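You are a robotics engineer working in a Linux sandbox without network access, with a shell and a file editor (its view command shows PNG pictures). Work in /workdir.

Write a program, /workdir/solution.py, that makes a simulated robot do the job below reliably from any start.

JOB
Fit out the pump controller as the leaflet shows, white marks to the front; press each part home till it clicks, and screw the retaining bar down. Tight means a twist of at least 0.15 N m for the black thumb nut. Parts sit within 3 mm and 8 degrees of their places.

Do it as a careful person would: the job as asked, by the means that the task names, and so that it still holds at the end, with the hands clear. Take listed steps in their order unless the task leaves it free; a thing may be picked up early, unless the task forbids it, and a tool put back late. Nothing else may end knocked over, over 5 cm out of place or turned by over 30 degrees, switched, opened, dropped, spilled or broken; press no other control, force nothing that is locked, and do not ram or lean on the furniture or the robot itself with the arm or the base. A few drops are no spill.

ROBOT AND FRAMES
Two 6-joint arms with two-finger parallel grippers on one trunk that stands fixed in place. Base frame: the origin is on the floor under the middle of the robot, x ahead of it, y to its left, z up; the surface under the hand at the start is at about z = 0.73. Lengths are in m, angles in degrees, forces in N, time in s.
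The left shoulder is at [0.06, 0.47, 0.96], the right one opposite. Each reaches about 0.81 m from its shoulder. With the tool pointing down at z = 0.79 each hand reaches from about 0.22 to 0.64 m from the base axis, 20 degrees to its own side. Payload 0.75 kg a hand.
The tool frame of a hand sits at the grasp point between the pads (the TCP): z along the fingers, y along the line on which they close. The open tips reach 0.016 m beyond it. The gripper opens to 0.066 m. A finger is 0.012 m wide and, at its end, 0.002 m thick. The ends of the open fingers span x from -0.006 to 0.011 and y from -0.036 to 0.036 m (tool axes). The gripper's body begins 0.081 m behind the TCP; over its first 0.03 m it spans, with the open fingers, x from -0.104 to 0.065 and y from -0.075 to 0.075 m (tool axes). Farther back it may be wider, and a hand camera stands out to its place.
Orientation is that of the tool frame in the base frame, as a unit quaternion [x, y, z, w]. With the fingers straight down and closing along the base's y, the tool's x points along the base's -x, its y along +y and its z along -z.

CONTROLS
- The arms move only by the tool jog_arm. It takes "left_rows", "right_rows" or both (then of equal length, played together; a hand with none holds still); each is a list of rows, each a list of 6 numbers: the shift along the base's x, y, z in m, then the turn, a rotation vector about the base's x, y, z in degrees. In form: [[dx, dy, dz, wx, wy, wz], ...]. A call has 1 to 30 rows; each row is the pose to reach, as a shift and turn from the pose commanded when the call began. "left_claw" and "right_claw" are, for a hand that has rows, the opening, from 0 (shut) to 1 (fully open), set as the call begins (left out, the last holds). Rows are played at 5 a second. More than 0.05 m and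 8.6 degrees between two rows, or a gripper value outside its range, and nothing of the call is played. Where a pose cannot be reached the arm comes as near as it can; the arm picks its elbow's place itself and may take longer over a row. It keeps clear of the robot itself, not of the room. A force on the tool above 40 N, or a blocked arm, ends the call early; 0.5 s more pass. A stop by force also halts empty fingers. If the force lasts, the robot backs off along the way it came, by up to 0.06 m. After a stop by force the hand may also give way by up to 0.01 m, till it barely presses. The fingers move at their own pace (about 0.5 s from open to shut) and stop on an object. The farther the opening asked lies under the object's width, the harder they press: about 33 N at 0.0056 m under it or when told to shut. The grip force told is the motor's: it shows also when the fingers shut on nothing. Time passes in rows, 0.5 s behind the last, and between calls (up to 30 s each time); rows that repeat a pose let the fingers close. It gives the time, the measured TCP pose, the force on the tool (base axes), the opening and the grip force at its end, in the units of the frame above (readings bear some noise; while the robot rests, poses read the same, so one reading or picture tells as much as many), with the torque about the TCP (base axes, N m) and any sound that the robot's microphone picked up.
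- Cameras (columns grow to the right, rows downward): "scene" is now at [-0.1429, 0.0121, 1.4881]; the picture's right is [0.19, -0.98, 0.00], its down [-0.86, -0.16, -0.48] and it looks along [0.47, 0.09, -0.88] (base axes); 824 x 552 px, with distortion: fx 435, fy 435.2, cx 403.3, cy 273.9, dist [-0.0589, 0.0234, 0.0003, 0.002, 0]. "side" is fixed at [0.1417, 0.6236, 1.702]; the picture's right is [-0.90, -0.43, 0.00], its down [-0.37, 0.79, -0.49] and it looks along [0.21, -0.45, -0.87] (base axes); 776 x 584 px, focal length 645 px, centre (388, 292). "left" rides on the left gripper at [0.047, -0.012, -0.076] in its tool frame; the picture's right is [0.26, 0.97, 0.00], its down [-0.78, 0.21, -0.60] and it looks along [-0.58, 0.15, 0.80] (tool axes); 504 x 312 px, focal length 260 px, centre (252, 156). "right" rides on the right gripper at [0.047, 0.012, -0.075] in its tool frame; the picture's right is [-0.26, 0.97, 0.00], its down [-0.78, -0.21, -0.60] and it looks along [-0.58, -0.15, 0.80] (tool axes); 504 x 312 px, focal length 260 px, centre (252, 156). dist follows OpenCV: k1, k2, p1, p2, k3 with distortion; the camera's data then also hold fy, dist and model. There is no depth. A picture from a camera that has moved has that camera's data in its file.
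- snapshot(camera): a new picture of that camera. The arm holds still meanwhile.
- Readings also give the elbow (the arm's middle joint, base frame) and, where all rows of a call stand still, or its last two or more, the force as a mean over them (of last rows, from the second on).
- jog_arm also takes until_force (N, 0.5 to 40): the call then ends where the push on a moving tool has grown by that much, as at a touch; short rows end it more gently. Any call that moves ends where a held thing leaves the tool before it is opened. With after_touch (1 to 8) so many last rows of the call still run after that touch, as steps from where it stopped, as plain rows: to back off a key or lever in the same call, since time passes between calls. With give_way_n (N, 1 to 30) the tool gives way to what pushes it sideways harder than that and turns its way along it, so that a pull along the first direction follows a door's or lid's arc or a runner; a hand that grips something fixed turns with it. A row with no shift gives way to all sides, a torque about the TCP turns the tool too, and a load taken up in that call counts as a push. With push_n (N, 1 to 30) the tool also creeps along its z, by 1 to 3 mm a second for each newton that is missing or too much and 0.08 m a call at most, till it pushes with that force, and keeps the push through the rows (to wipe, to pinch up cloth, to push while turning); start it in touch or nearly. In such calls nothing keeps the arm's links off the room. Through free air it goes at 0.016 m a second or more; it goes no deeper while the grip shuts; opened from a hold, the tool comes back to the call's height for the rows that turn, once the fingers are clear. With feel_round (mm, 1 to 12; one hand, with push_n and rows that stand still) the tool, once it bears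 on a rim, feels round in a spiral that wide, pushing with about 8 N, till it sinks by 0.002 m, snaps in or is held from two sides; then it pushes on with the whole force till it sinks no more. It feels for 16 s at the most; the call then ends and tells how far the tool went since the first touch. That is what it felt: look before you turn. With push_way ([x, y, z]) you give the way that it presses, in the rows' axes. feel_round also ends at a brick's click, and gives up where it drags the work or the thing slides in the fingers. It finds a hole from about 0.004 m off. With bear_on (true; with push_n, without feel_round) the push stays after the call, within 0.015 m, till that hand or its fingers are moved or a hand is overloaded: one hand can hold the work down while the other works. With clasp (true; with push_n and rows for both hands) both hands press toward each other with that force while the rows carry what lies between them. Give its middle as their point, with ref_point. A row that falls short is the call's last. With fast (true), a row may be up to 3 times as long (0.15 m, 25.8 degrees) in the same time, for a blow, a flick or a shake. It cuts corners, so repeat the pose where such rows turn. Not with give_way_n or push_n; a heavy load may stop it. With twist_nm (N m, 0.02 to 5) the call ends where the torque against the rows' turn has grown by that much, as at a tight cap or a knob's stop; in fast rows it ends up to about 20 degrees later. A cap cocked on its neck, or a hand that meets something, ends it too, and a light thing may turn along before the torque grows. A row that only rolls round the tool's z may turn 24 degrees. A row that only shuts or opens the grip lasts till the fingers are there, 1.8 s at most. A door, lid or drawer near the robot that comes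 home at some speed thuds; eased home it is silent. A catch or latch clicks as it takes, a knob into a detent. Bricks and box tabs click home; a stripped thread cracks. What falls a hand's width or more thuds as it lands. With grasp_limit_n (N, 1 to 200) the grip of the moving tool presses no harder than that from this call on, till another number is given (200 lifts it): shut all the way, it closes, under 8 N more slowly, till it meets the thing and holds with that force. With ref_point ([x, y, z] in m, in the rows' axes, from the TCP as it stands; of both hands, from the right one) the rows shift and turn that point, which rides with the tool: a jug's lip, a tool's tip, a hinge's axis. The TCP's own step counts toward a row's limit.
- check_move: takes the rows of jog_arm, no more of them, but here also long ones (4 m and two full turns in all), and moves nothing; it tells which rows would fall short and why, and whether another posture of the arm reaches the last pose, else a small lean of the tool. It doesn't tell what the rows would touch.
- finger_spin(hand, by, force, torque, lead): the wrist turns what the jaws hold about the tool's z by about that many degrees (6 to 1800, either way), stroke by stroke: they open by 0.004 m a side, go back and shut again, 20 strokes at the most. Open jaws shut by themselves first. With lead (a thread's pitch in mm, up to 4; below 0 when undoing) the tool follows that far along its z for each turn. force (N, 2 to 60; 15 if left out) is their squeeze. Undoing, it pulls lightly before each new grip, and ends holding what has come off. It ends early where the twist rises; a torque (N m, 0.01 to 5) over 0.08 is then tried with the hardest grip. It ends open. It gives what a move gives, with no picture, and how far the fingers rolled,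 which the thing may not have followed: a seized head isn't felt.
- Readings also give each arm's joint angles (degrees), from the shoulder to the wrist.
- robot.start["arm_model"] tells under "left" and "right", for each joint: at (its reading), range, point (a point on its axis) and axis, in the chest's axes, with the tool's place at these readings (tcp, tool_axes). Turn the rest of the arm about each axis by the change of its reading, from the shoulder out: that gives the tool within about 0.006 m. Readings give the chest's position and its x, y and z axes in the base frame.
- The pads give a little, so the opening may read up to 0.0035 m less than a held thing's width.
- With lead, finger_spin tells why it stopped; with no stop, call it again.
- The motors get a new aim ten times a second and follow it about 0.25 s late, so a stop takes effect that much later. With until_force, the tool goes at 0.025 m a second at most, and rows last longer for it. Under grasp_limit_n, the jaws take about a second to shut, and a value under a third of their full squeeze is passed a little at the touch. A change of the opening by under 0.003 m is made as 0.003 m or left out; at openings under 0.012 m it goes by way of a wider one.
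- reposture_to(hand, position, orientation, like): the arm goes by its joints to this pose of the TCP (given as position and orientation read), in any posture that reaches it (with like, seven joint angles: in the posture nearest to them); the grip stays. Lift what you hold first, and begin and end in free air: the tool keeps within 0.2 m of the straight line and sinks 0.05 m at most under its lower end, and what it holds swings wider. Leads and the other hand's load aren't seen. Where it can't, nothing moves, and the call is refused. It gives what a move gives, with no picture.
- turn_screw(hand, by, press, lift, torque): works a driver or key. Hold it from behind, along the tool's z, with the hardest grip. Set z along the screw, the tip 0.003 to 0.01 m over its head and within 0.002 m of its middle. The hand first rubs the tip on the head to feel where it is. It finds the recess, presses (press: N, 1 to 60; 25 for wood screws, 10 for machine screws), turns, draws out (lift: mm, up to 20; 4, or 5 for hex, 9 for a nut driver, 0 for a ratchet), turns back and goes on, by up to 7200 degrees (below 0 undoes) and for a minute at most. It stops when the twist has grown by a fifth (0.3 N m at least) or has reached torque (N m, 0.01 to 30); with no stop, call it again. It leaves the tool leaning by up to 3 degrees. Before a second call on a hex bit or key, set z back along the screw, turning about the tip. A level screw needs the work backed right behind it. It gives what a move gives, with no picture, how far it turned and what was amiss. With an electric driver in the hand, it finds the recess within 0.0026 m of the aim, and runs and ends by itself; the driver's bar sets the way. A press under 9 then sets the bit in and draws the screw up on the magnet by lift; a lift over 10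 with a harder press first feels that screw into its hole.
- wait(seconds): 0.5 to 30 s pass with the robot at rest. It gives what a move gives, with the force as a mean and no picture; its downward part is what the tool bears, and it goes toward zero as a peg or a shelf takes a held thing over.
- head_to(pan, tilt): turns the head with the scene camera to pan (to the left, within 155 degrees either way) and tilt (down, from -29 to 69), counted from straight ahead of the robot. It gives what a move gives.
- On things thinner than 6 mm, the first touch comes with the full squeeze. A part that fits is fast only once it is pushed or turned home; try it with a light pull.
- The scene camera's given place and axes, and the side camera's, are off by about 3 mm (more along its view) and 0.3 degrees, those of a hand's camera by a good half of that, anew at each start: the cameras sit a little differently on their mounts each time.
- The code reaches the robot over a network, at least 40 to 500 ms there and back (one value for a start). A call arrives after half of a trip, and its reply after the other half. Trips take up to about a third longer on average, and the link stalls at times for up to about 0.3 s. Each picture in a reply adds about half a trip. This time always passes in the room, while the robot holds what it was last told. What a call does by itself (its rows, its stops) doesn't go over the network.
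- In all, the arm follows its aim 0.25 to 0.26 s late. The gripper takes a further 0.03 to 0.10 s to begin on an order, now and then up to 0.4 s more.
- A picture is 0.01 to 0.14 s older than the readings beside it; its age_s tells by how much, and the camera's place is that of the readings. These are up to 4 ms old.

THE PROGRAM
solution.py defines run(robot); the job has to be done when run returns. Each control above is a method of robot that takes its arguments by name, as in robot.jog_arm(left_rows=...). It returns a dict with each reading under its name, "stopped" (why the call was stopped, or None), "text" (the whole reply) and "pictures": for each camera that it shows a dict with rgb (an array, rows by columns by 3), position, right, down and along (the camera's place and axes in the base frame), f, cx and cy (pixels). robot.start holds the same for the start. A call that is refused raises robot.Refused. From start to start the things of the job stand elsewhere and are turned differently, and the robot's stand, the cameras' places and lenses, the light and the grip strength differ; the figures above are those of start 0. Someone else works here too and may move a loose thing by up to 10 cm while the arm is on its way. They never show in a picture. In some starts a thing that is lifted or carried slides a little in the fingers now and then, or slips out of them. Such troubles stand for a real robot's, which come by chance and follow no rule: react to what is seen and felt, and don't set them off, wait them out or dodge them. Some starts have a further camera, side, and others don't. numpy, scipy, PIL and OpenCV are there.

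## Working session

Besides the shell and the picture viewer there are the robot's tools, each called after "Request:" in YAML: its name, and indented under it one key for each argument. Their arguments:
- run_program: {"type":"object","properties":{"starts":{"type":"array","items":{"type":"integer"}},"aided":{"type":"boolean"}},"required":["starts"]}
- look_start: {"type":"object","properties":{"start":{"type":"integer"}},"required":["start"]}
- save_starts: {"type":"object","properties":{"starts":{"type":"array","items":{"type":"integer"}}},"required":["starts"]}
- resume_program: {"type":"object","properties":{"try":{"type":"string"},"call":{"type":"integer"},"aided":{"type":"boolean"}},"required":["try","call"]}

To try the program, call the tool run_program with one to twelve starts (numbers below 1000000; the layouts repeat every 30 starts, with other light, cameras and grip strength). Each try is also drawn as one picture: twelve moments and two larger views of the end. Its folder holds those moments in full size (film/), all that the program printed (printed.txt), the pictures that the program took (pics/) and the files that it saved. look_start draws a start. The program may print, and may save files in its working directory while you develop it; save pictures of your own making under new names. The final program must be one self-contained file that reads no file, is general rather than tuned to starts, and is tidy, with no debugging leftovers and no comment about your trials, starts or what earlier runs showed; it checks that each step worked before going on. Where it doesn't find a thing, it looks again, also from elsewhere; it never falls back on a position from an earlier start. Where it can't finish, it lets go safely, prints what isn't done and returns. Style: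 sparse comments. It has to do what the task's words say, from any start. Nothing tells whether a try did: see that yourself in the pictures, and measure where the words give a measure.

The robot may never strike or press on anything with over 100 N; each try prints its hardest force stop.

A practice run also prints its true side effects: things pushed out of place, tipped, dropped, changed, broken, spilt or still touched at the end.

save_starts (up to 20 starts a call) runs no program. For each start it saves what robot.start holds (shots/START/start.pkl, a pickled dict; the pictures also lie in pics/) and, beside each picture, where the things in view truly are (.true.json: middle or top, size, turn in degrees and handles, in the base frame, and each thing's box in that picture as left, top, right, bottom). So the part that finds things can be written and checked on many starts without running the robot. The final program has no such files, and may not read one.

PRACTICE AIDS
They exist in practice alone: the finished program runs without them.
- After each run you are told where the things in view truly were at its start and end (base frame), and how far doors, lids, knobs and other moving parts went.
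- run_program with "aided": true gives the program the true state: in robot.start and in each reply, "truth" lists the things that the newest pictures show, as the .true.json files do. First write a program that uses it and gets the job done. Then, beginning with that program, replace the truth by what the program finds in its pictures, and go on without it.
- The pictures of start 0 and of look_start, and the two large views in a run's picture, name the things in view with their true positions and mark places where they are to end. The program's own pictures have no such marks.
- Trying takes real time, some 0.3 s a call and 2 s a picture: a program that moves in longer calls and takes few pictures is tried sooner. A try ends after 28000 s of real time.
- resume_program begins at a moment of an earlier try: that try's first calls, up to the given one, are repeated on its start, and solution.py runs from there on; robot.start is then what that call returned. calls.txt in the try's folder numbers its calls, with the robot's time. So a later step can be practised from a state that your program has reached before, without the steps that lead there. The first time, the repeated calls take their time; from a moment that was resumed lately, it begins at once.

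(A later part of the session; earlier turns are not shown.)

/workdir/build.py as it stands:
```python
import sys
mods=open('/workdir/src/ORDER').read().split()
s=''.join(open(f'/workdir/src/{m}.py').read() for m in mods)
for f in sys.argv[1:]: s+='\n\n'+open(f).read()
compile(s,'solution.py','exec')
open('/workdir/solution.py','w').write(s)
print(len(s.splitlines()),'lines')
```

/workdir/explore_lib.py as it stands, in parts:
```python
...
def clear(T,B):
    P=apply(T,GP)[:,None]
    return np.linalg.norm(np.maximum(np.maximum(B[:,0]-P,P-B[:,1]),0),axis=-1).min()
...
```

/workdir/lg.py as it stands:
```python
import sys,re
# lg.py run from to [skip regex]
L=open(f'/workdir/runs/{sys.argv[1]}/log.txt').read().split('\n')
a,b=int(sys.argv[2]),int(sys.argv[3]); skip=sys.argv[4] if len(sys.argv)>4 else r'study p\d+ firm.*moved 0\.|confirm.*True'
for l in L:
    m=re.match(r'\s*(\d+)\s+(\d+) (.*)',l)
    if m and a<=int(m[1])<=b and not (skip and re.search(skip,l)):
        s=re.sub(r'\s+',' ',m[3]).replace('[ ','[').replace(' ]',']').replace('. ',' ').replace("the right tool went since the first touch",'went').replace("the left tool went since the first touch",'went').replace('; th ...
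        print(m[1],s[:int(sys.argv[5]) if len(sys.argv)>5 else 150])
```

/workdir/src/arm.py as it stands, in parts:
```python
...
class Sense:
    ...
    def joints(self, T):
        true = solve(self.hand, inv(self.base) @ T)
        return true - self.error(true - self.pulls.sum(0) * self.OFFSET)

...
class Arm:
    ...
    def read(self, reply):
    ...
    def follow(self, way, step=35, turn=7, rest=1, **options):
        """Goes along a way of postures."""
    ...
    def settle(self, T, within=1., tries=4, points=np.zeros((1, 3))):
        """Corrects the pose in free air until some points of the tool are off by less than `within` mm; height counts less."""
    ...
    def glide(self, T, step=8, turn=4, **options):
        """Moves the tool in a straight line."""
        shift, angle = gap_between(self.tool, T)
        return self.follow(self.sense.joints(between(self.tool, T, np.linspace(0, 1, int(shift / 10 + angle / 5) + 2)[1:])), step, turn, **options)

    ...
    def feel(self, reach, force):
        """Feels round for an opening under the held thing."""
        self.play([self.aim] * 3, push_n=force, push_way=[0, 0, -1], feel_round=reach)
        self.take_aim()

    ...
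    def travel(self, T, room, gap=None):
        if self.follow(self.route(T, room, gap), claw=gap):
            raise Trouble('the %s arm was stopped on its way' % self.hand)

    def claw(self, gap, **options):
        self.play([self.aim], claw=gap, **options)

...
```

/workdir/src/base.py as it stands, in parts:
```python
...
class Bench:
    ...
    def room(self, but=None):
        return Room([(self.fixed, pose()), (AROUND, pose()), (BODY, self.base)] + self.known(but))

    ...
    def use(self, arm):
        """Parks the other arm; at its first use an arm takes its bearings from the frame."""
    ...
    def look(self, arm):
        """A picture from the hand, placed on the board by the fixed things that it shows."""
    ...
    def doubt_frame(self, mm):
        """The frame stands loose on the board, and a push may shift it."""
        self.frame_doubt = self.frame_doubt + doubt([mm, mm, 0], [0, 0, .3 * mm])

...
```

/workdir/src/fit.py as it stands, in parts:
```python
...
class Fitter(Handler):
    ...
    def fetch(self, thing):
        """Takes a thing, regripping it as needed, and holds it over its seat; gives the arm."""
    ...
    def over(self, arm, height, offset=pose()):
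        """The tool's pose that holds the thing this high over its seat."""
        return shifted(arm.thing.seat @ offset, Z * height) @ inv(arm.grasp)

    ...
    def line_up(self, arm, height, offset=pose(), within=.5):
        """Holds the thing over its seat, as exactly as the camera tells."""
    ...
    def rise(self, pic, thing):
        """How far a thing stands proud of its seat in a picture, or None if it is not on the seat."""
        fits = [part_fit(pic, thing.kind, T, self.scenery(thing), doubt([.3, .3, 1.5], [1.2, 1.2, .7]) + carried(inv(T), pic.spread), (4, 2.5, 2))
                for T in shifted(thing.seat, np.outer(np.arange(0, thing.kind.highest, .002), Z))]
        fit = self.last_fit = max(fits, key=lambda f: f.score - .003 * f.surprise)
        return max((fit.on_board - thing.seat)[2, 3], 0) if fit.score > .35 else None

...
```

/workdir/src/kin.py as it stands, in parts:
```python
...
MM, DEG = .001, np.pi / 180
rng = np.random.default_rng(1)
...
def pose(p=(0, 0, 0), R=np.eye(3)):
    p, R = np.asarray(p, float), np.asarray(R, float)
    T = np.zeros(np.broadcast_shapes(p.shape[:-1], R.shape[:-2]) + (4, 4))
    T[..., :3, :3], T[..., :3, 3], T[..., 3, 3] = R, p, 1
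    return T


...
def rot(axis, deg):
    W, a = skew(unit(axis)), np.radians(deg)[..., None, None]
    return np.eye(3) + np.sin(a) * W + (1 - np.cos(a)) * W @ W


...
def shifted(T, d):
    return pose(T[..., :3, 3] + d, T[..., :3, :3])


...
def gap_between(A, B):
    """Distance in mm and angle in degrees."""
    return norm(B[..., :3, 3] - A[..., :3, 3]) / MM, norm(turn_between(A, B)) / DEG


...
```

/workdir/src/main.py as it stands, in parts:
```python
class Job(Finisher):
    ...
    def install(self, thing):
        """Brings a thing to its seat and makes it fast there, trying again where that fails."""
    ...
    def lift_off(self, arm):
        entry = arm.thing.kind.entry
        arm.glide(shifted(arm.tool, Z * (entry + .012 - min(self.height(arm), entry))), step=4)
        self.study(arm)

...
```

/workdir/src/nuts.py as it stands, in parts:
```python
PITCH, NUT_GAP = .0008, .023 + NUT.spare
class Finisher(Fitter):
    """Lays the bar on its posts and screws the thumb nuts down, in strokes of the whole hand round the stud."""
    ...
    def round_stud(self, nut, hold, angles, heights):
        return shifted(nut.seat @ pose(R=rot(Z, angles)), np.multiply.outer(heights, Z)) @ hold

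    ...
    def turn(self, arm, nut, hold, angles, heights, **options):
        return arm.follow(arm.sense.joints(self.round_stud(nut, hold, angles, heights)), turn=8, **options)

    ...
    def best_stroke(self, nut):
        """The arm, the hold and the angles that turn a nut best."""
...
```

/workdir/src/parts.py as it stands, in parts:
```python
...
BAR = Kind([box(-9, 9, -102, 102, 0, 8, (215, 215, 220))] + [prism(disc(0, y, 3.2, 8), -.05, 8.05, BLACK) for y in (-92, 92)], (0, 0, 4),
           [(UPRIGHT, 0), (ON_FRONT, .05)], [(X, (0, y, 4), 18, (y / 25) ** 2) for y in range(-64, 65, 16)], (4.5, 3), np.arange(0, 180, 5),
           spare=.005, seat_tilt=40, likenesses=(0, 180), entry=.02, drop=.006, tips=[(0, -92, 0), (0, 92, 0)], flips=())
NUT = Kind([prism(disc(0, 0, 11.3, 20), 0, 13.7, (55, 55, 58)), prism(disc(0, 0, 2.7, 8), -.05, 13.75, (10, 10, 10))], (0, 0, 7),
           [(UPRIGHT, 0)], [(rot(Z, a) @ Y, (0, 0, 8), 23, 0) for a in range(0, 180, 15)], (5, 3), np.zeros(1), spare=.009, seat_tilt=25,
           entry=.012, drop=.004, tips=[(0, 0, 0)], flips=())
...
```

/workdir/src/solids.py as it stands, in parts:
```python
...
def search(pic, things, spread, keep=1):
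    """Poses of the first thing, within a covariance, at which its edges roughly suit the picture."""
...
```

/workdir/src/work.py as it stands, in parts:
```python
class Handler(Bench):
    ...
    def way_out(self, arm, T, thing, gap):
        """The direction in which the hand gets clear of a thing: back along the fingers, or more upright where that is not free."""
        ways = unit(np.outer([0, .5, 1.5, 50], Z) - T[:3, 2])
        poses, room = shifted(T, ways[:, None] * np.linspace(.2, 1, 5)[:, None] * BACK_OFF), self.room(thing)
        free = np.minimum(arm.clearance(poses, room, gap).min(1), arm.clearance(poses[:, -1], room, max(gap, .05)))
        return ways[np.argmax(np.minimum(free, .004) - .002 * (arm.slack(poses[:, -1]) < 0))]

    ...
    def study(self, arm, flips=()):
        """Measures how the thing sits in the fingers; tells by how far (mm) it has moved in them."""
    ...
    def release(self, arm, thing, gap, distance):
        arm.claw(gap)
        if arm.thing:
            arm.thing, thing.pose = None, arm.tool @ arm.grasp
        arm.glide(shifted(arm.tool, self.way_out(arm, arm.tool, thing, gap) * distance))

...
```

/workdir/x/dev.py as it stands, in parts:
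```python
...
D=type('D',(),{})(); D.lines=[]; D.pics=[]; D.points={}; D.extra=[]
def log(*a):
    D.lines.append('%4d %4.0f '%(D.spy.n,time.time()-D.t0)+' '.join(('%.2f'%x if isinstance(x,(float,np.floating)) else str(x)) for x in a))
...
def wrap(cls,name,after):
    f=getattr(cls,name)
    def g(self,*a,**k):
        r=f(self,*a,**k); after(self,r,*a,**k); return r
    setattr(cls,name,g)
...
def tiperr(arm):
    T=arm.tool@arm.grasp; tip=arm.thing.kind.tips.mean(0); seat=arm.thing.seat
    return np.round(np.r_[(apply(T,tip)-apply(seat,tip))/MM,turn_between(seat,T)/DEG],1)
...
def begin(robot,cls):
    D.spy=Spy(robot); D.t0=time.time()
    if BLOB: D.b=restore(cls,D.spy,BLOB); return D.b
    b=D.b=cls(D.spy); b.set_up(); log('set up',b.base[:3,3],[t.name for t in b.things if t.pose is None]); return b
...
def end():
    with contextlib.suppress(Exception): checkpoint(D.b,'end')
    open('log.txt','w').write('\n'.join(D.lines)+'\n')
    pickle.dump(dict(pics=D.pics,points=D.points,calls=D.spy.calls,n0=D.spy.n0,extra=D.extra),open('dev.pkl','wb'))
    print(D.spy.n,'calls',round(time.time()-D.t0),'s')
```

```bash
cd /workdir && python lg.py 032_start10 612 830 'study p\d+ firm.*moved 0\.|turned.*tw -?0\.0|frame .* 0\.[0-5]\d$' 130 | head -90
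```

```text
612  IN True [1.3 -0.3 2.4 0.3 -0 -119.9]
614 ## point released
615 stroke left 0.00 126.00 -198.00
617  rise p165 left thumb nut 3.90 0.60 [-0.1 0.5 3.9 -0.2 0.9 -0.]
627  rise p166 left thumb nut 3.57 0.58 [0.3 0.5 3.6 -0.5 0.5 -0.]
632  turned [-0.9 -0.4 3 0.2 0.2 -120.1] [4.6 -3.8 -2.8] tw 0.10 21.30 10.50 
637  rise p167 left thumb nut 2.80 0.56 [0.2 0.3 2.8 -0.2 0.4 0.]
647  rise p168 left thumb nut 1.71 0.55 [0.1 0.3 1.7 -0.5 0.3 -0.]
657  rise p169 left thumb nut 1.25 0.54 [0.2 0.3 1.2 -0.4 0.3 -0.]
667  rise p170 left thumb nut 0.79 0.53 [0.2 0.3 0.8 -0.4 0.4 -0.]
677  rise p171 left thumb nut 0 0.53 [0.1 0.3 -0.1 -0.4 0.3 -0.]
682  turned [-0 0.1 -1.1 0 0.1 -34.9] [-6.7 5.1 1.2] tw 0.21 22.00 12.70 
683  turned [-6 -9.4 -1 -0.2 -0.5 -120.2] [7.1 -9.5 -1.2] tw 0.12 19.80 11.50 
684 stopped stopped in row 7 (left hand): the torque grew by the amount asked
688  rise p172 left thumb nut 0 0.60 [0.1 0.4 -0.6 -0.5 0.6 -0.]
693  turned [5.8 6.8 -2 0.2 -0.2 49.5] [-2.7 4.2 0.] tw 0.11 21.30 9.30 
694 stopped stopped in row 10 (left hand): the held thing left the tool
697  frame 0.06 630 0.56 [2.5 -0.1 -0.6] 0.63
697  rise p173 left thumb nut None 0.23 [-0 -0.1 -0.7 0.1 -0 -0.]
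698  frame 0.06 618 4.25 [2.5 -0.1 -0.6] 0.63
698  look p174 False 0.42 1404 0.11
698  confirm p174 left thumb nut True 0.49 0.71 0.78 [32.2 158.6 133.] up [-0 -0 1.]
698 plan left thumb nut 0 1.16 L w23 c0.0 0>0(seat)
700  frame 0.09 156 0.05 [2.5 -0.1 -0.6] 0.63
700  confirm p175 left thumb nut True 0.67 0.58 0.92 [29.3 160.2 132.6] up [-0.02 0.08 1.]
706  frame 0.13 339 3.62 [2.5 -0.1 -0.6] 0.63
706  study p176 LOOSE 0.42 7.77 0.58 moved 2.92 [-2 3 -5.2 -0.3 0.8 -0.2] gap 22.4 [-22 5.2 7.9 3.3 0.3 -116.6]
706 picked True 22.40 32.70
706 plan left thumb nut 0 0.39 L w23 c0.0 -1>1(seat)
707 stopped stopped in row 5 (left hand): the force on the tool passed its limit at 40 N (the readings are from after the stop)
708 BACK OFF the left arm was stopped on its way
708 plan left thumb nut 0 2.39 L w23 c0.0 -1>1(seat)
709 stopped stopped in row 3 (left hand): the held thing left the tool
710 BACK OFF the left arm was stopped on its way
710 plan left thumb nut 0 4.39 L w23 c0.0 -1>1(seat)
712  frame 0.05 732 0.11 [2.5 -0.1 -0.6] 0.63
712  frame 0.11 1092 11.15 [2.5 -0.1 -0.6] 6.03
712  look p177 False 0.25 1104 0.50
716  frame 0.00 42 0.00 [2.5 -0.1 -0.6] 6.03
716  confirm p179 left thumb nut False 0.00 0.00 0.00 [108.7 214.8 7.] up [-0 -0 1.]
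718  frame 0.43 1029 29.44 [4 12.5 8.5] 0.66
718  confirm p180 left thumb nut False 0.08 0.14 -0.09 [47.2 171.4 21.4] up [-0 0 1.]
720  frame 0.09 27 0.07 [4 12.5 8.5] 0.66
720  look p181 False 0.45 153 0.43
720  confirm p181 left thumb nut False 0.13 0.01 0.13 [205.4 293 -1.8] up [0.08 -0.1 0.99]
722  frame 0.21 1194 1.31 [4 12.5 8.5] 0.66
722  frame 0.60 900 19.00 [-20.3 8.8 8.8] 0.92
722  confirm p182 left thumb nut False 0.00 0.00 0.00 [89.9 211.9 7.] up [0 -0 1.]
724  frame 0 0 0.00 [-20.3 8.8 8.8] 0.92
724  confirm p183 left thumb nut False 0.03 0.00 0.03 [136.4 403.7 7.1] up [-0 -0 1.]
728  frame 0 0 0.00 [-20.3 8.8 8.8] 0.92
728  confirm p185 left thumb nut False 0.00 0.00 0.00 [117.5 212.8 7.1] up [0 -0 1.]
731  frame 0.78 186 1.31 [-20.3 8.8 8.8] 0.92
733  frame 0 0 0.00 [-20.3 8.8 8.8] 0.92
733  confirm p187 left thumb nut False 0.23 0.55 0.47 [-18.2 305.8 28.2] up [-0.03 -0.16 0.99]
747  confirm p192 left thumb nut False 0.35 0.55 0.54 [69.6 354.9 7.] up [-0 0 1.]
758  confirm p196 left thumb nut False 0.04 0.00 0.03 [126.8 249 7.] up [0 0 1.]
760  confirm p197 left thumb nut False 0.26 0.45 0.46 [69.6 311.4 7.] up [-0 0 1.]
762  confirm p198 left thumb nut False 0.05 0.00 0.05 [132 231.1 -2.9] up [-0 -0 1.]
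764  confirm p199 left thumb nut False 0.22 0.35 0.27 [70.4 207.7 20.2] up [-0 -0.01 1.]
766  confirm p200 left thumb nut False 0.33 0.48 0.47 [72 219.9 7.] up [-0 0 1.]
773  confirm p202 left thumb nut False 0.29 0.54 0.49 [71.2 265.6 7.] up [0 0 1.]
779  confirm p204 left thumb nut True 0.48 0.49 0.72 [49.7 -125.2 31.2] up [-0 -0 1.]
779 plan left thumb nut 1200 11.26 R w23 c0.0 0>0(-163,-5 up) L w23 c0.0 0>0(seat)
781  confirm p205 left thumb nut True 0.62 0.38 0.77 [47.2 -119.4 41.3] up [-0.04 0.01 1.]
781 picked False 49.40 0.20
781 plan left thumb nut 1200 10.55 R w23 c0.0 3>0(-163,-5 up) L w23 c0.0 0>0(seat)
783  confirm p206 left thumb nut True 0.61 0.36 0.79 [47.4 -119.3 41.3] up [-0.04 0.01 1.]
788  look p207 False 0.37 987 1.02
788 picked True 20.10 32.80
788 plan left thumb nut 1200 8.01 R w23 c0.0 -1>1(-163,-5 up) L w23 c0.0 0>0(seat)
789 stopped stopped in row 5 (right hand): the force on the tool passed its limit at 40 N (the readings are from after the stop)
790 BACK OFF the right arm was stopped on its way
790 plan left thumb nut 1200 8.07 R w23 c0.0 -1>1(-158,9 up) L w23 c0.0 0>0(seat)
791 stopped stopped in row 7 (right hand): the force on the tool passed its limit at 40 N (the readings are from after the stop)
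792 BACK OFF the right arm was stopped on its way
792 plan left thumb nut 1200 8.05 R w23 c0.0 -1>1(-164,-5 up) L w23 c0.0 0>0(seat)
794  frame 0.18 1377 11.41 [-21.7 8.8 8.6] 6.01
794  look p208 False 0.13 1173 0.84
794  study p208 LOOSE 0.06 1.22 0.17 moved 10.51 [2 -7.5 4.4 -16.3 -4.1 -0.] gap 23.2 
794 plan left thumb nut 1200 8.64 R w23 c0.0 -1>16(-164,-5 up) L w23 c0.0 0>0(seat)
796  frame 0.25 921 13.49 [-21.7 8.8 8.6] 6.01
796  look p209 False 0.13 810 1.72
796  study p209 LOOSE 0.14 0.27 0.20 moved 1.26 [-0.3 0.8 4.9 -0.2 -0.2 -0.3] gap 23.2 
801 plan left thumb nut 1200 9.94 R w23 c0.0 -1>16(-145,-32 up) L w23 c0.0 5>5(seat)
808 plan left thumb nut 1200 10.55 R w23 c0.0 -1>16(-160,-76 up) L w23 c0.0 10>10(seat)
811  study p211 LOOSE 0.12 0.28 0.20 moved 1.12 [0.2 -0.5 0.4 -1.5 -0.2 0.2] gap 20.1 
816 plan left thumb nut 1200 10.64 R w23 c0.0 -1>18(-156,-94 up) L w23 c0.0 15>15(seat)
818  study p212 LOOSE 0.06 0.36 0.22 moved 4.95 [1.2 -3.5 0.8 -0.1 -0.2 0.3] gap 20.1 
818 plan left thumb nut 1200 9.66 R w23 c0.0 -1>18(-156,-94 up) L w23 c0.0 15>15(seat)
```

```bash
cd /workdir && python lg.py 032_start9 75 112 'frame .* 0\.[0-5]\d$' 170; python lg.py 032_start12 20 40 'frame .* 0\.[0-5]\d$' 170
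```

```text
76  look p24 False 0.65 216 3.81
76  study p24 firm 0.40 0.25 0.40 moved 0.28 gap 29.8 
83  confirm p25 grey plug True 0.65 0.95 1.08 [-44.5 -406.8 8.6] up [1 0.03 0.08]
83 plan grey plug 1200 7.16 R w31 c0.6 61>25(seat)
85  confirm p26 grey plug True 0.70 0.31 0.80 [-44.2 -409.2 7.1] up [1 0.02 0.07]
92  study p27 FLIPPED 0.59 1.21 0.61 moved 42.41 gap 30.0 
92 picked True 30.00 32.90
92 plan grey plug 2500 22.86 R w31 c0.0 -1>25(100,-222 ly) R w16 c1.1 45>45(-14,-386 ly) R w16 c0.5 60>30(seat)
94  study p28 LOOSE 0.64 0.16 0.72 moved 1.17 [0 0.4 -0.2 0.9 -2.3 0.1] gap 30.0 
99 plan grey plug 2500 23.26 R w31 c0.0 -1>23(-47,-399 ly) R w16 c1.1 45>45(-68,-212 ly) R w16 c0.5 55>35(seat)
101  study p29 LOOSE 0.58 0.96 0.69 moved 1.31 [0 0.1 -0.8 0.4 0.2 0.3] gap 29.8 
105 stopped stopped in row 6 (right hand): the force on the tool passed its limit at 40 N (the readings are from after the stop)
107 BACK OFF no way was found to bring the grey plug to its place
108 BACK OFF no way was found to bring the grey plug to its place
109 BACK OFF no way was found to bring the grey plug to its place
110 BACK OFF no way was found to bring the grey plug to its place
110 FAILED no way was found to bring the grey plug to its place
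111 BACK OFF None
111 ## point end
21  confirm p8 left thumb nut True 0.68 0.49 0.92 [-136.7 -308.7 7.2] up [-0 -0 1.]
23  confirm p9 right thumb nut True 0.71 0.54 0.98 [26 -335.5 7.1] up [0 0 1.]
23 ## point surveyed
23 plan green plug 1500 20.82 R w31 c0.6 15>15(-85,-243 ly) R w31 c0.6 30>60(98,-381 up) R w31 c0.0 0>0(seat)
25  confirm p10 green plug True 0.49 0.74 0.85 [-135 -165.8 8.] up [1 0 -0.]
31  study p11 firm 0.58 0.16 0.56 moved 0.20 gap 29.6 [-70.1 -79.5 12.2 42.5 -82.3 42.9]
31 picked True 29.60 32.60
31 plan green plug 1500 18.64 R w31 c0.0 -1>15(-18,-401 ly) R w31 c0.6 50>40(-92,-197 up) R w31 c0.0 0>0(seat)
33  study p12 LOOSE 0.60 0.30 0.69 moved 3.98 [2.7 -0.1 0.9 -0.3 -5.2 0.2] gap 29.6 
34 BACK OFF no way was found to bring the green plug to its place
35 BACK OFF no way was found to bring the green plug to its place
36 BACK OFF no way was found to bring the green plug to its place
37 BACK OFF no way was found to bring the green plug to its place
37 FAILED no way was found to bring the green plug to its place
38 BACK OFF None
38 ## point end
```

```bash
cd /workdir && python pv.py 3 1.3 0 032_start9 22-29 032_start12 10-12
```

```text
(no output)
```

View /workdir/v/a.png

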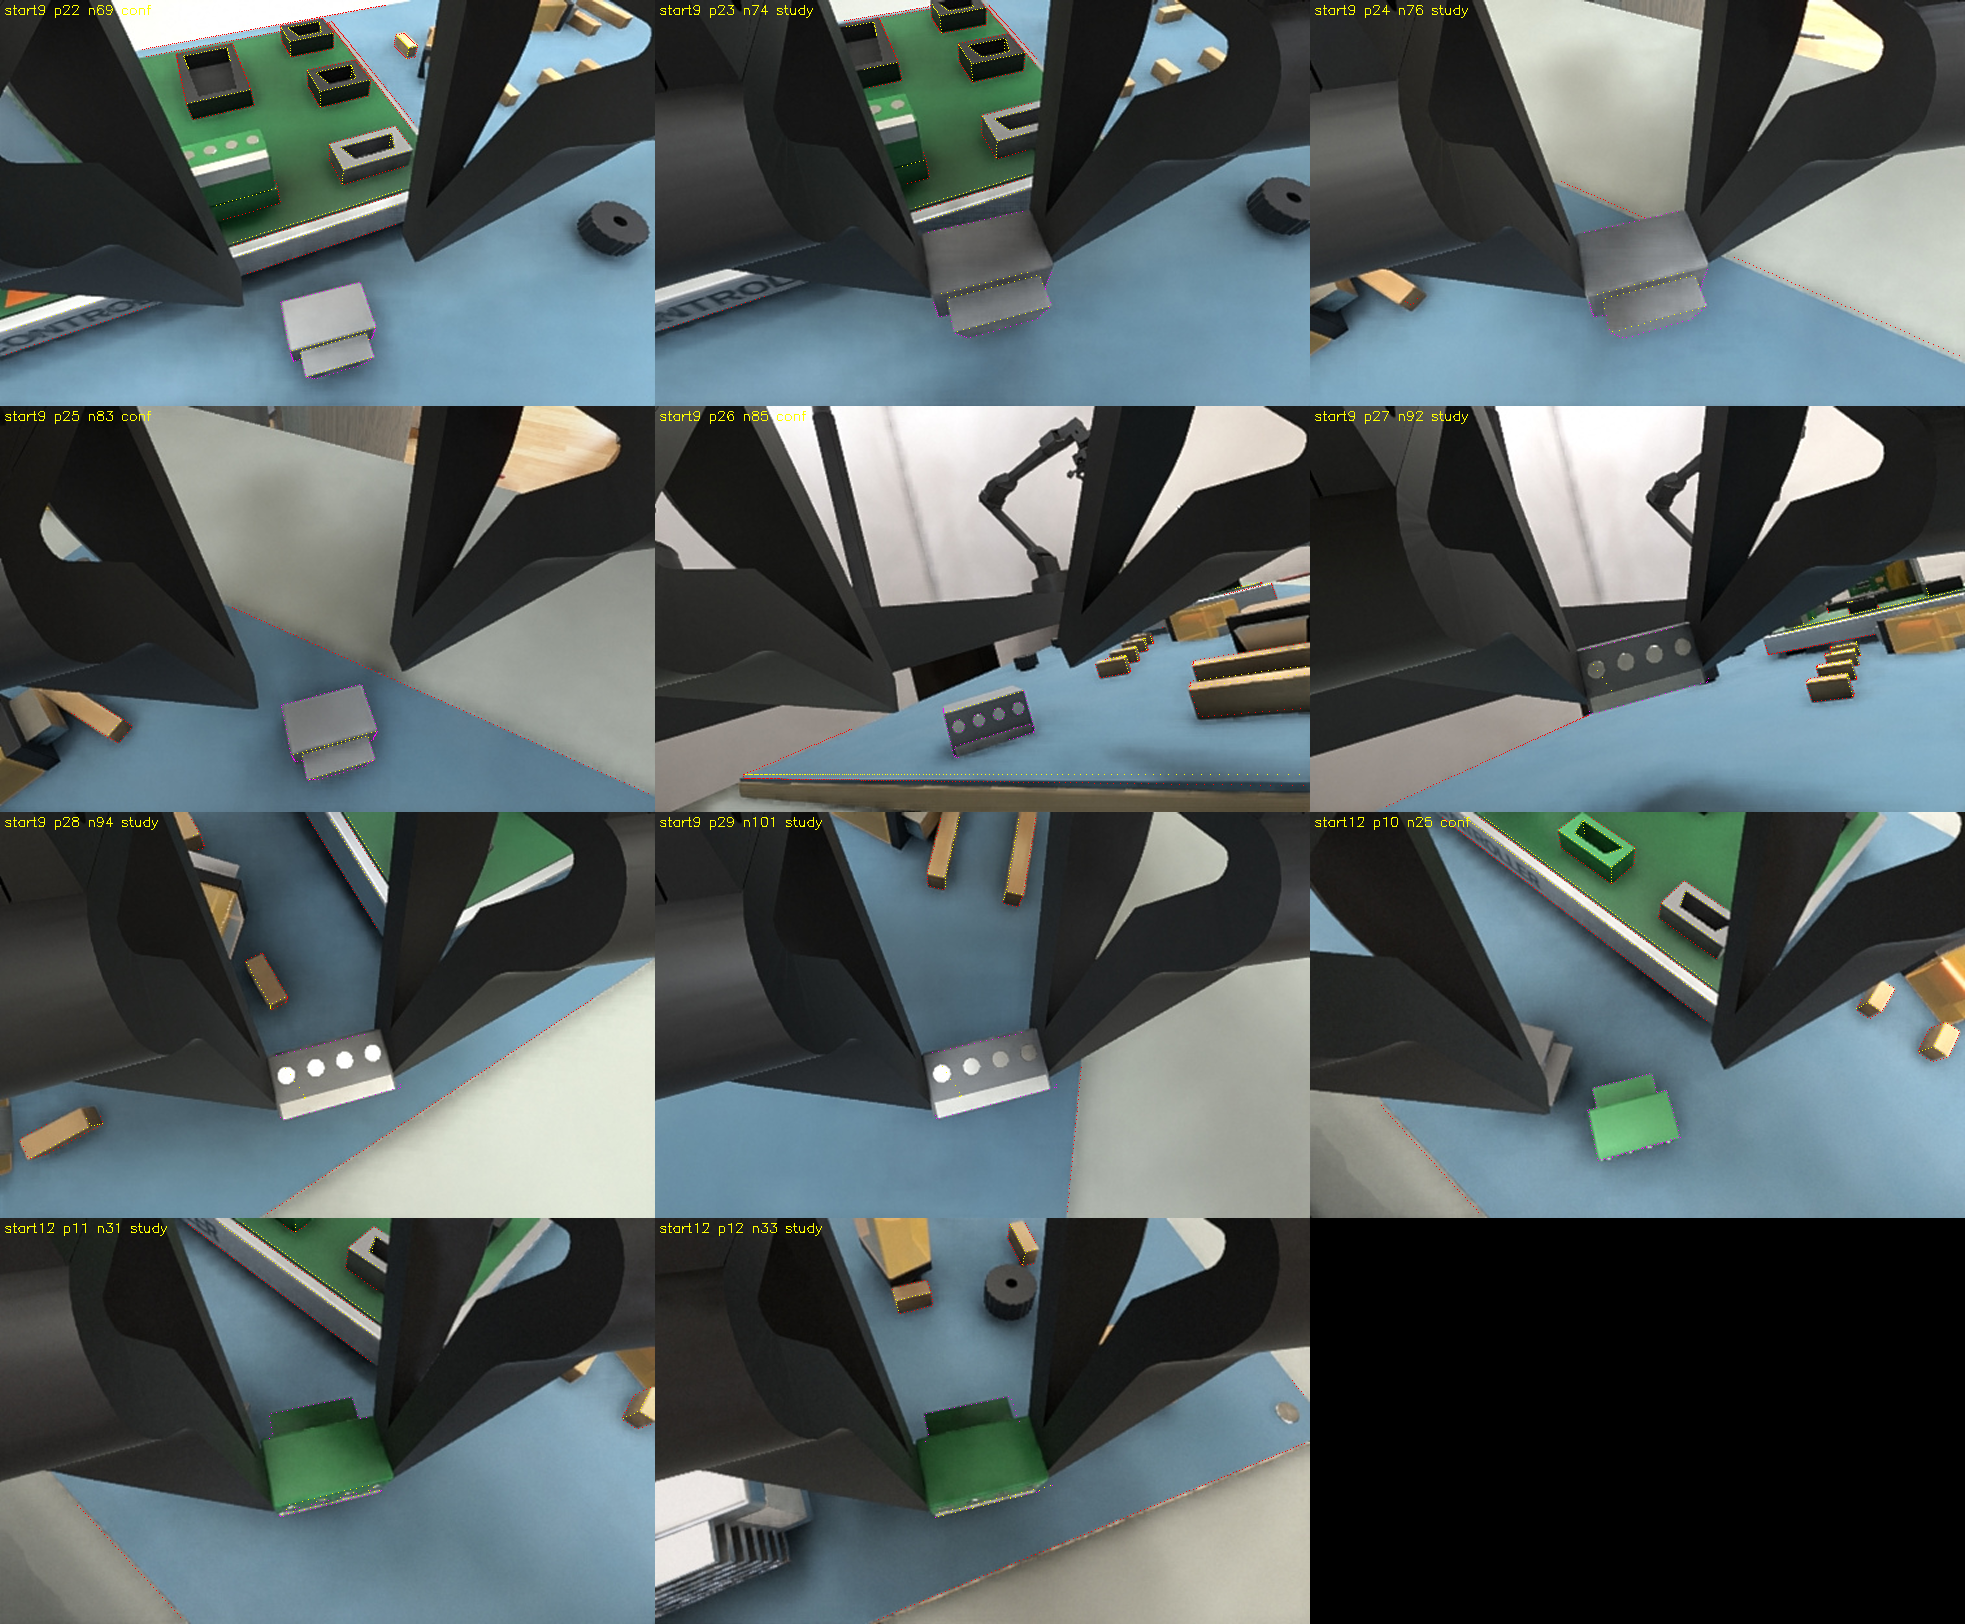

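```bash
cd /workdir && python lg.py 032_start1 512 640 'frame .* 0\.[0-5]\d$|confirm.*True' 140 | head -60; echo; python lg.py 032_start1 735 790 'frame .* 0\.[0-5]\d$|turned.*tw -?0\.0' 140 | head -24
```

```text
512  rise p141 orange card 2.81 0.73 [0 -0.1 2.8 -0.2 -0.2 0.]
512 ## point done orange card
514 plan retaining bar 1200 10.26 L w18 c3.7 10>10(seat)
523  study p144 firm 0.64 2.53 0.65 moved 0.90 gap 17.0 
523 picked True 17.00 33.00
523 plan retaining bar 0 4.65 L w18 c0.0 -1>10(seat)
525  look p145 False 0.69 216 0.58
525  study p145 firm 0.71 0.38 0.72 moved 0.41 gap 17.0 [1.3 -1.1 36.4 0.2 0.1 -0.2]
525 ## point over retaining bar
527  look p146 False 0.66 198 0.85
527  study p146 firm 0.75 0.19 0.75 moved 0.23 gap 17.0 [0.2 0.3 22 0.2 0.4 -0.4]
530  look p147 False 0.69 198 0.44
530  study p147 firm 0.73 0.19 0.73 moved 0.34 gap 17.0 [0.6 0.1 25.3 -0.1 -0.1 0.1]
533  look p148 False 0.67 207 0.74
533  study p148 firm 0.76 0.09 0.76 moved 0.18 gap 17.0 [-1.2 0.6 20.2 0.1 0.3 -0.1]
536  look p149 False 0.69 192 0.42
536  study p149 firm 0.74 0.16 0.74 moved 0.30 gap 17.0 [-0.8 -0.4 24.3 -0.2 -0.1 -0.2]
538  lined [-0.1 0.9 20.6 0.3 0.3 0.1]
540  look p150 False 0.68 183 0.48
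540  study p150 firm 0.74 0.15 0.74 moved 0.28 gap 17.0 [0.5 -0.6 20 -0.2 -0 0.]
540  IN False [0.5 -0.6 20 -0.2 -0 0.] 20.24
542  look p151 False 0.71 213 0.35
542  study p151 firm 0.72 0.13 0.72 moved 0.28 gap 17.0 [0.5 -1.1 33.2 -0.2 0.2 -0.]
542 plan retaining bar 0 5.61 L w18 c0.0 -1>10(seat)
544  study p152 firm 0.73 0.05 0.73 moved 0.14 gap 17.0 [-1 1.7 35.2 0.2 0.7 0.]
544 ## point over retaining bar
546  look p153 False 0.73 198 0.19
546  study p153 firm 0.74 0.02 0.74 moved 0.09 gap 17.0 [0.8 0.7 29.4 0 -0.2 0.]
549  look p154 False 0.68 207 0.15
549  study p154 firm 0.74 0.02 0.74 moved 0.18 gap 17.0 [-0.8 0.4 24.3 0.1 0.1 -0.]
552  look p155 False 0.65 222 0.23
552  study p155 firm 0.76 0.04 0.76 moved 0.37 gap 17.0 [-1.4 0.4 22.1 0.3 0.2 -0.1]
555  look p156 False 0.64 219 0.32
555  study p156 firm 0.76 0.01 0.76 moved 0.09 gap 17.0 [-0.4 1.3 20.9 0.1 0.2 -0.1]
557  lined [-0.9 -0.5 21.8 0.1 0.3 0.1]
559  look p157 False 0.66 219 0.37
559  study p157 firm 0.75 0.46 0.76 moved 1.35 gap 17.0 [-0.6 0.2 18.9 -0.3 -0 0.3]
559  IN False [-0.6 0.2 18.9 -0.3 -0 0.3] 19.46
561  look p158 False 0.67 216 0.27
561  study p158 firm 0.73 0.01 0.73 moved 0.18 gap 17.0 [-2 0.6 28.1 -0.3 0.2 0.2]
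561 plan retaining bar 1200 7.56 L w18 c0.0 -1>9(seat)
563  study p159 firm 0.73 0.02 0.73 moved 0.08 gap 17.0 [-0 1 36 0.1 0.2 -0.]
563 ## point over retaining bar
565  look p160 False 0.64 213 0.36
565  study p160 firm 0.75 0.02 0.75 moved 0.16 gap 17.0 [-0.8 1 24.4 0.1 0.1 -0.]
567  look p161 False 0.65 219 0.24
567  study p161 firm 0.75 0.00 0.75 moved 0.03 gap 17.0 [-2.1 0.3 23.4 0.2 0.2 -0.1]
570  look p162 False 0.69 207 0.15
570  study p162 firm 0.77 0.22 0.77 moved 0.97 gap 17.0 [-2.9 0.5 20.6 -0.1 0.3 -0.1]
573  look p163 False 0.67 213 0.16
573  study p163 firm 0.76 0.01 0.76 moved 0.23 gap 17.0 [-1.4 0.4 22.6 -0 -0.1 -0.1]
574  lined [-1.2 -0 22.4 -0.1 -0.1 -0.1]
576  look p164 False 0.65 207 0.31
576  study p164 firm 0.75 0.14 0.76 moved 0.67 gap 17.0 [-1.2 -0.9 19.2 -0.4 -0.2 0.1]
576  IN False [-1.2 -0.9 19.2 -0.4 -0.2 0.1] 19.79
578  study p165 firm 0.73 0.03 0.73 moved 0.22 gap 17.0 [-1.9 -0.3 36.1 -0.5 -0.4 0.2]
578 plan retaining bar 1200 9.68 L w18 c0.0 -1>9(seat)
580  study p166 firm 0.73 0.01 0.73 moved 0.04 gap 17.0 [0.1 2.5 39.2 -0.1 -0.2 0.2]
580 ## point over retaining bar
582  look p167 False 0.65 222 0.27

738  rise p204 left thumb nut 0.69 0.53 [0 0.2 0.7 -0.4 0.1 0.1]
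749  rise p205 left thumb nut 0.25 0.55 [0.2 0.2 0.2 -0.1 0.1 0.]
755  turned [0.6 0.4 -0.6 -0 0.2 -29.2] [-6.4 3.7 0.6] tw 0.13 21.30 10.10 
756  turned [-1.4 -3.4 0.4 -0.3 -0.3 -113.6] [8.8 -6.7 0.] tw 0.16 22.70 12.50 
757  turned [-5.2 2.9 0.1 1.5 -1.2 168.4] [3 -3.7 2.4] tw 0.15 11.30 10.50 
759 stopped stopped in row 17 (left hand): the arm was blocked (hand on something outside)
760  frame 0.23 1149 30.16 [-0 -0.5 -0.] 0.61
760  frame 0.41 1182 1.48 [-0 -0.5 -0.] 6.03
760  look p206 False 0.24 1218 22.60
760  rise p206 left thumb nut None 0.20 [-0.8 -0.3 1.8 0.4 -0.3 -0.]
761  frame 0.40 1203 1.68 [-0 -0.5 -0.] 6.03
761  look p207 False 0.25 1224 19.41
761  confirm p207 left thumb nut True 0.53 0.79 0.88 [44.5 159.1 131.6] up [-0 -0 1.]
761 plan left thumb nut 0 2.00 L w23 c0.0 5>5(seat)
764  frame 0.66 786 0.92 [2.6 2 -1.3] 0.64
764  confirm p208 left thumb nut True 0.70 0.71 1.05 [44.5 157.3 131.4] up [-0.01 -0 1.]
770  frame 0.07 771 0.07 [2.6 2 -1.3] 0.64
770  look p209 False 0.39 1347 0.83
770  study p209 LOOSE 0.53 5.21 0.70 moved 1.09 [-1.1 -0.5 -2 -0.9 2.7 -0.1] gap 21.3 [-8.3 -0.7 11 1.6 6.2 -78.8]
770 picked True 21.30 32.50
770 plan left thumb nut 0 0.96 L w23 c0.0 -1>8(seat)
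772 stopped stopped in row 11 (left hand): the held thing left the tool
773 BACK OFF the left arm was stopped on its way
773 plan left thumb nut 0 2.96 L w23 c0.0 -1>8(seat)
```

```bash
cd /workdir && python lg.py 032_start0 562 678 'frame .* 0\.[0-5]\d$|confirm.*True' 140 | head -60; python lg.py 032_start3 690 720 'frame .* 0\.[0-5]\d$' 140 | head -20
```

```text
562  rise p160 retaining bar 0.59 0.79 [-0.2 0.1 0.6 0.8 -0.7 -0.1]
562 ## point done retaining bar
562 plan left thumb nut 0 1.83 L w23 c0.0 0>0(seat)
570  study p162 LOOSE 0.63 7.33 0.73 moved 2.27 [-0.5 -0.6 -0.6 -1.8 2.2 -0.3] gap 21.3 
570 picked True 21.30 33.20
570 plan left thumb nut 0 0.68 L w23 c0.0 -1>3(seat)
572  study p163 firm 0.73 0.34 0.74 moved 0.08 gap 21.3 [1.7 2.9 32.8 -0.2 -0.7 0.3]
572 ## point over left thumb nut
576  study p164 firm 0.76 0.24 0.78 moved 0.07 gap 21.3 [0.3 0.2 15.5 -0.2 -0.3 -77.8]
579  study p165 firm 0.76 0.26 0.77 moved 0.03 gap 21.3 [1 -0 14.9 0.1 -0.4 -78.]
582  study p166 firm 0.76 0.17 0.76 moved 0.05 gap 21.3 [0.8 0.5 15.8 -0.1 -0.2 -78.1]
585  study p167 firm 0.76 0.14 0.76 moved 0.02 gap 21.3 [-0.4 1 14.5 -0.2 -0 -78.1]
586  lined [0.3 -0.3 15.4 0 -0 -78.1]
588  IN False [-2.5 -4.4 10.2 -0.6 0 107.9]
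590  study p168 LOOSE 0.69 0.62 0.77 moved 0.93 [-0.1 -0.3 0.2 -2.5 1.5 -0.4] gap 20.9 [-3.3 -4.4 23.5 -4.4 -1.6 107.4]
590 plan left thumb nut 0 2.80 L w23 c0.0 -1>7(seat)
592  study p169 firm 0.70 0.13 0.74 moved 0.08 gap 20.9 [-1 1.6 29.7 -0.2 -0.1 -0.2]
592 ## point over left thumb nut
596  study p170 firm 0.69 0.07 0.72 moved 0.05 gap 20.7 [1.2 0.1 15.5 -0.1 0.1 -84.]
599  study p171 firm 0.68 0.08 0.70 moved 0.04 gap 20.7 [0.8 -0.1 15.1 0.1 -0.1 -83.9]
602  study p172 firm 0.70 0.11 0.73 moved 0.09 gap 20.7 [0.2 1.1 14.9 0 -0 -83.9]
604  study p173 firm 0.72 0.08 0.73 moved 0.06 gap 20.7 [0.1 0.2 14.8 -0.1 0.1 -83.9]
604  lined [0.1 0.2 14.8 -0.1 0.1 -83.9]
606  IN False [-0.2 -3.1 10.2 -0.6 0.3 102.3]
608  study p174 firm 0.74 0.14 0.76 moved 0.16 gap 20.7 [-1.7 -2.5 22.3 -0.9 0.1 101.8]
608 plan left thumb nut 0 4.85 L w23 c0.0 -1>8(seat)
610  study p175 firm 0.71 0.18 0.72 moved 0.12 gap 20.7 [-0.7 1.5 29.6 -0.1 -0.1 0.3]
610 ## point over left thumb nut
614  study p176 firm 0.66 0.10 0.67 moved 0.07 gap 20.7 [1 0.2 15 0.1 -0.1 -84.2]
617  study p177 firm 0.68 0.11 0.69 moved 0.04 gap 20.7 [0.7 0.1 14.1 0.1 0.1 -84.1]
620  study p178 firm 0.65 0.13 0.66 moved 0.03 gap 20.7 [1.1 -0.9 16 -0.1 -0.4 -84.]
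623  study p179 firm 0.66 0.11 0.67 moved 0.06 gap 20.7 [1.7 -0.1 15.6 0.2 -0.4 -84.]
625  lined [0.8 -0.7 15.2 0.2 -0.1 -84.]
627  IN False [0.1 -2.1 10.1 -0.4 0.1 102.1]
629  study p180 firm 0.74 0.06 0.75 moved 0.09 gap 20.7 [-1.7 -1.4 24.5 -0.3 0 102.]
629 plan left thumb nut 0 6.88 L w23 c0.0 -1>8(seat)
631  study p181 firm 0.70 1.19 0.71 moved 0.62 gap 20.7 [0.6 2 29.7 -0.2 0.3 -0.1]
631 ## point over left thumb nut
635  study p182 firm 0.71 0.29 0.72 moved 0.11 gap 20.7 [-0.5 -0.2 13.4 -0 0.5 -83.9]
638  study p183 firm 0.70 0.18 0.72 moved 0.12 gap 20.7 [0.4 1 14.7 0.2 0.2 -83.9]
641  study p184 firm 0.71 0.15 0.71 moved 0.06 gap 20.7 [-0 1 13.4 -0.1 0.2 -83.6]
644  study p185 firm 0.66 0.10 0.66 moved 0.05 gap 20.7 [0.9 1.2 14.5 0.2 0 -84.1]
646  lined [-0.7 0.6 14.3 -0.2 -0 -84.1]
648  IN False [-1.2 0.5 11.7 0.1 0.1 102.]
650  study p186 firm 0.74 0.35 0.75 moved 0.13 gap 20.7 [-1.5 0.9 22.6 0.1 -0.1 101.9]
650 plan left thumb nut 1200 8.91 L w23 c0.0 -1>9(seat)
652  study p187 firm 0.70 0.20 0.70 moved 0.15 gap 20.7 [0.1 2.1 29.9 0 -0 -0.3]
652 ## point over left thumb nut
656  study p188 firm 0.67 0.04 0.68 moved 0.09 gap 20.7 [0.3 0.2 15.4 0.1 -0.3 -84.2]
659  study p189 firm 0.71 0.01 0.71 moved 0.02 gap 20.7 [-0.3 0.1 15.1 -0 -0 -84.]
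659  lined [-0.3 0.1 15.1 -0 -0 -84.]
661  IN False [-0.7 0.6 11.4 0 0.1 102.1]
663  study p190 firm 0.68 0.28 0.69 moved 0.16 gap 20.7 [-0.4 2.1 23.6 -0.2 -0 101.9]
663 plan left thumb nut 1200 10.92 L w23 c0.0 -1>10(seat)
665  study p191 firm 0.68 0.10 0.69 moved 0.10 gap 20.7 [0.5 1.3 31.4 0.3 -0.2 0.]
665 ## point over left thumb nut
669  study p192 firm 0.60 0.04 0.60 moved 0.05 gap 20.7 [0.7 -0.1 14.4 0.1 -0.4 -84.]
671  study p193 firm 0.67 0.02 0.67 moved 0.07 gap 20.7 [-0.1 0.5 15.4 -0.1 -0.1 -83.9]
671  lined [-0.1 0.5 15.4 -0.1 -0.1 -83.9]
673  IN True [1.4 -0.9 3.9 -0.5 -0.2 102.]
691  study p198 firm 0.47 0.04 0.51 moved 0.24 gap 13.0 [1 -1.2 65.5 -0.2 -4.8 -0.1]
694  study p199 LOOSE 0.47 6.75 0.51 moved 0.67 [2.8 0.5 -0.2 0.3 -1.4 0.1] gap 13.0 [0.6 1.5 63.1 0.1 -4.5 -0.2]
697  study p200 firm 0.48 0.05 0.52 moved 0.24 gap 13.0 [2.3 -2.1 66.8 -0.5 -5.1 -0.1]
698  lined [2.7 -0.6 66.7 -0.3 -4.9 0.3]
700  study p201 firm 0.51 0.69 0.52 moved 1.22 gap 13.0 [-1.2 -0.9 42.1 -0 0.5 -0.3]
703  bear 18 [-1.6 0.7 2.1 -0.5 0.9 0.7] [-2 3.9 16.7] 
704  bear 18 [-0.8 0.8 2.1 -0.6 0.3 0.4] [14.2 -19.6 19.7] 
705  bear 26 [-0.6 0 0.3 -0.6 0.3 0.] [-2.3 4.4 23.6] ['heard: snap']
705  pushed 1 [-0.6 0 0.3 -0.6 0.3 0.]
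706  bear 0 [0.5 -0.3 0.3 0.2 -0.5 -0.] [-0.8 0.4 -1.1] 
707  study p202 firm 0.46 1.13 0.47 moved 1.34 gap 13.0 [-1.3 -0.5 0.3 0.2 0.2 0.]
707  IN 1 [-1.3 -0.5 0.3 0.2 0.2 0.]
709 ## point released
711  rise p203 orange card 0 0.46 [-0 -0 -0.3 0.4 -0.1 -0.]
711 ## point done orange card
713  confirm p204 retaining bar True 0.80 0.79 1.19 [-105.3 310 16.1] up [0 -0 1.]
714 BACK OFF no way was found to bring the retaining bar to its place
715 BACK OFF no way was found to bring the retaining bar to its place
716 BACK OFF no way was found to bring the retaining bar to its place
717 BACK OFF no way was found to bring the retaining bar to its place
```

```bash
cd /workdir && cat > stats.py <<'E'
import sys,re,glob,collections
for run in sorted(glob.glob(f'runs/{sys.argv[1]}_start*')):
    out=[];c=collections.Counter();t0=0
    try: L=open(run+'/log.txt').read().split('\n')
    except FileNotFoundError: continue
    for l in L:
        m=re.match(r'\s*(\d+)\s+(\d+)\s+(.*)',l)
        if not m: continue
        s=m[3]
        for k,p in (('p','picked True'),('x','picked False'),('F',r'IN (False|0)'),('f','feel'),('k','POKED'),('S','stopped.*(40 N|blocked)'),('L','stopped.*left the tool'),('B','BACK OFF [^N]'),('n','confirm.* False'),('r','confirm.*ROUGH'),('Z','FLIPPED'),('s',r'study.*moved ([3-9]|\d\d)')):
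            if re.search(p,s) and (k in 'Zsnr' or re.match(p,s)): c[k]+=1
        if s.startswith(('## point done','## point end','## point surv')):
            w=s.split()[3] if 'done' in s else s.split()[2]
            out.append(w[:4]+':'+''.join(k+(str(n) if n>1 else '') for k,n in c.items())); c.clear()
    print(run[5:],' '.join(out),m[2] if m else L[-2].split()[1])
E
python stats.py 032
```

```text
032_start0 surv: gree:p3f2 grey:p2f5F2 rear:p2f2 fron:p3f supp:p2LB red:sp yell:sp blue:ps blac:p oran:p reta:p left:pF5L righ:pL end: 3775
032_start1 surv: gree:p2f2 grey:p3f3F rear:p2f fron:p3f supp:p red:p yell:p blue:p blac:p oran:ps reta:pF5 end:p3SLB4n10 3020
032_start10 surv: gree:p2f grey:p2f2k rear:p3f fron:p3f2 supp:p2 red:p yell:p blue:psS blac:p oran:p reta:p end:p4F2L2S3B4n14xs3 3297
032_start12 surv: end:psB4 319
032_start14 surv:n gree:p2rf grey:p2f rear:p2f fron:nxp2f supp:p2 red:p yell:p blue:ps blac:p oran:p reta:ps2F end:s7p3F11L2n117x4B 4625
032_start3 surv: gree:nxp3f grey:p3s2x2rf4k2 rear:p3f2 fron:p2f2 supp:sp red:np yell:np2s6F blue:n2p2sx blac:nps14F2 oran:ps end:B4 2630
032_start4 surv: gree:p3sf grey:p3sf rear:nxp3f fron:p3f supp:p red:p yell:p blue:p blac:p oran:p reta:p left:p2L2 righ:pL end: 2972
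032_start9 surv: gree:p2sf end:p2ZsSB4 673
```

```bash
cd /workdir && cat > x/e7.py <<'E'
def rub(self, arm, height, reach, yaw, offset=pose(), turns=3, n=58):
    s=np.linspace(0,1,n); r=reach*MM*np.minimum(s/.85,(1-s)/.15); a=2*np.pi*turns*np.sqrt(s)
    way=pose(np.c_[r*np.cos(a),r*np.sin(a),0*s],rot(Z,yaw*np.sin(2*np.pi*4.5*s)))
    arm.follow(arm.sense.joints(self.over(arm,height,offset@way)),step=.8,turn=1)
def trial(b,arm,method,off):
    kind=arm.thing.kind; e=kind.entry
    b.line_up(arm,e+.003,off,.7)
    arm.glide(b.over(arm,e-.003,off),step=1.5)
    h0=b.height(arm)/MM; f0=arm.force[2]; n0=D.spy.n; t0=arm.reply['time']
    b.doubt_frame(2)
    if h0>e/MM-1.5:
        if method=='feel': arm.feel(3,6)
        else: rub(b,arm,e-.003,2.5,.8 if kind is BAR else 0,off)
    h1=b.height(arm)/MM; t1=arm.reply['time']
    arm.glide(b.over(arm,e-.007,pose()),step=1.5)
    b.study(arm)
    log('TRIAL',arm.thing.name[:9],method,(off[:2,3]/MM).round(1),'h0',h0,'f',f0,'h1',h1,'h2',b.height(arm)/MM,tiperr(arm),'dt',t1-t0)
    b.lift_off(arm)
def run(robot):
    try:
        b=begin(robot,Job)
        for t in b.things[-3:]:
            arm=b.fetch(t)
            for k in range(6 if t is not b.things[-1] else 0):
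                a=rng.uniform(0,6.3); yaw=rng.choice([-.4,.4]) if t.kind is BAR else 0
                trial(b,arm,['feel','rub'][k%2],pose(1.3*MM*np.array([np.cos(a),np.sin(a),0]),rot(Z,yaw)))
            b.install(t)
    except Trouble as e: log('FAILED',e)
    except Exception: log('CRASH',traceback.format_exc()[-700:].replace('\n','|'))
    end()
def screw_down(self, arm, nut):
    arm, hold, angles = self.best_stroke(nut)
    self.use(arm)
    grip=[200,22][self.things.index(nut)%2]
    height, turned = max((nut.pose - nut.seat)[2, 3], 0), 0
    T = self.round_stud(nut, hold, angles[0], height)
    arm.travel(shifted(T, self.way_out(arm, T, nut, NUT_GAP) * .025), self.room(), NUT_GAP)
    stops=0
    while turned < 4000 and stops<3:
        height = self.rise(self.look(arm), nut)
        if height is None: return True
        T = self.round_stud(nut, hold, angles[0], height)
        arm.glide(T)
        arm.settle(T, 1, 2)
        arm.claw(0, grasp_limit_n=grip)
        heights = np.maximum(height + PITCH * (angles - angles[0]) / 360, 0) - .5 * MM
        for some in np.array_split(np.arange(len(angles)), len(angles) // 30 + 1):
            stopped = self.turn(arm, nut, hold, angles[some], heights[some], twist_nm=.15 if not stops else .3)
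            if stopped or arm.twist>.25: break
        stops+= bool(stopped)
        now = np.argmin(gap_between(self.round_stud(nut, hold, angles, 0), arm.tool)[1])
        turned += angles[0] - angles[now]
        log('STROKE',grip,angles[0]-angles[now],stopped)
        arm.claw(NUT_GAP)
        self.doubt_frame(2 if stopped else 1)
        self.turn(arm, nut, hold, angles[now::-1], heights[now] + MM)
    self.release(arm,nut,NUT_GAP,.041)
    self.rise(self.look(arm),nut)
    return True
Finisher.screw_down=screw_down
def onto_studs(self, arm, offset):
    self.line_up(arm, BAR.entry + .003, offset, .6)
    arm.glide(self.over(arm, BAR.entry-.003, offset), step=1.5)
    rub(self,arm,BAR.entry-.003,2.5,.8,offset); self.doubt_frame(2)
    for height in BAR.entry - .007, BAR.drop:
        arm.glide(self.over(arm, height, offset), step=1.5)
        self.study(arm)
        if self.height(arm) > min(BAR.entry - .003, height + .006):
            return False
    return True
def onto_stud(self, arm, offset):
    self.line_up(arm, NUT.entry + .003, offset,.7)
    arm.glide(self.over(arm, NUT.entry-.003, offset), step=1.5)
    if self.height(arm)>NUT.entry-.0015: arm.feel(3,6)
    self.doubt_frame(2)
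    arm.glide(self.over(arm, NUT.drop), step=1.5)
    return self.height(arm) < NUT.entry - .003
Finisher.onto_stud=onto_stud; Finisher.onto_studs=onto_studs
wrap(Finisher,'onto_stud',lambda b,r,arm,o:log(' IN',r,tiperr(arm)))
wrap(Finisher,'onto_studs',lambda b,r,arm,o:log(' IN',r,tiperr(arm),b.height(arm)/MM))
E
python build.py x/dev.py x/e7.py
```

```text
2012 lines
```

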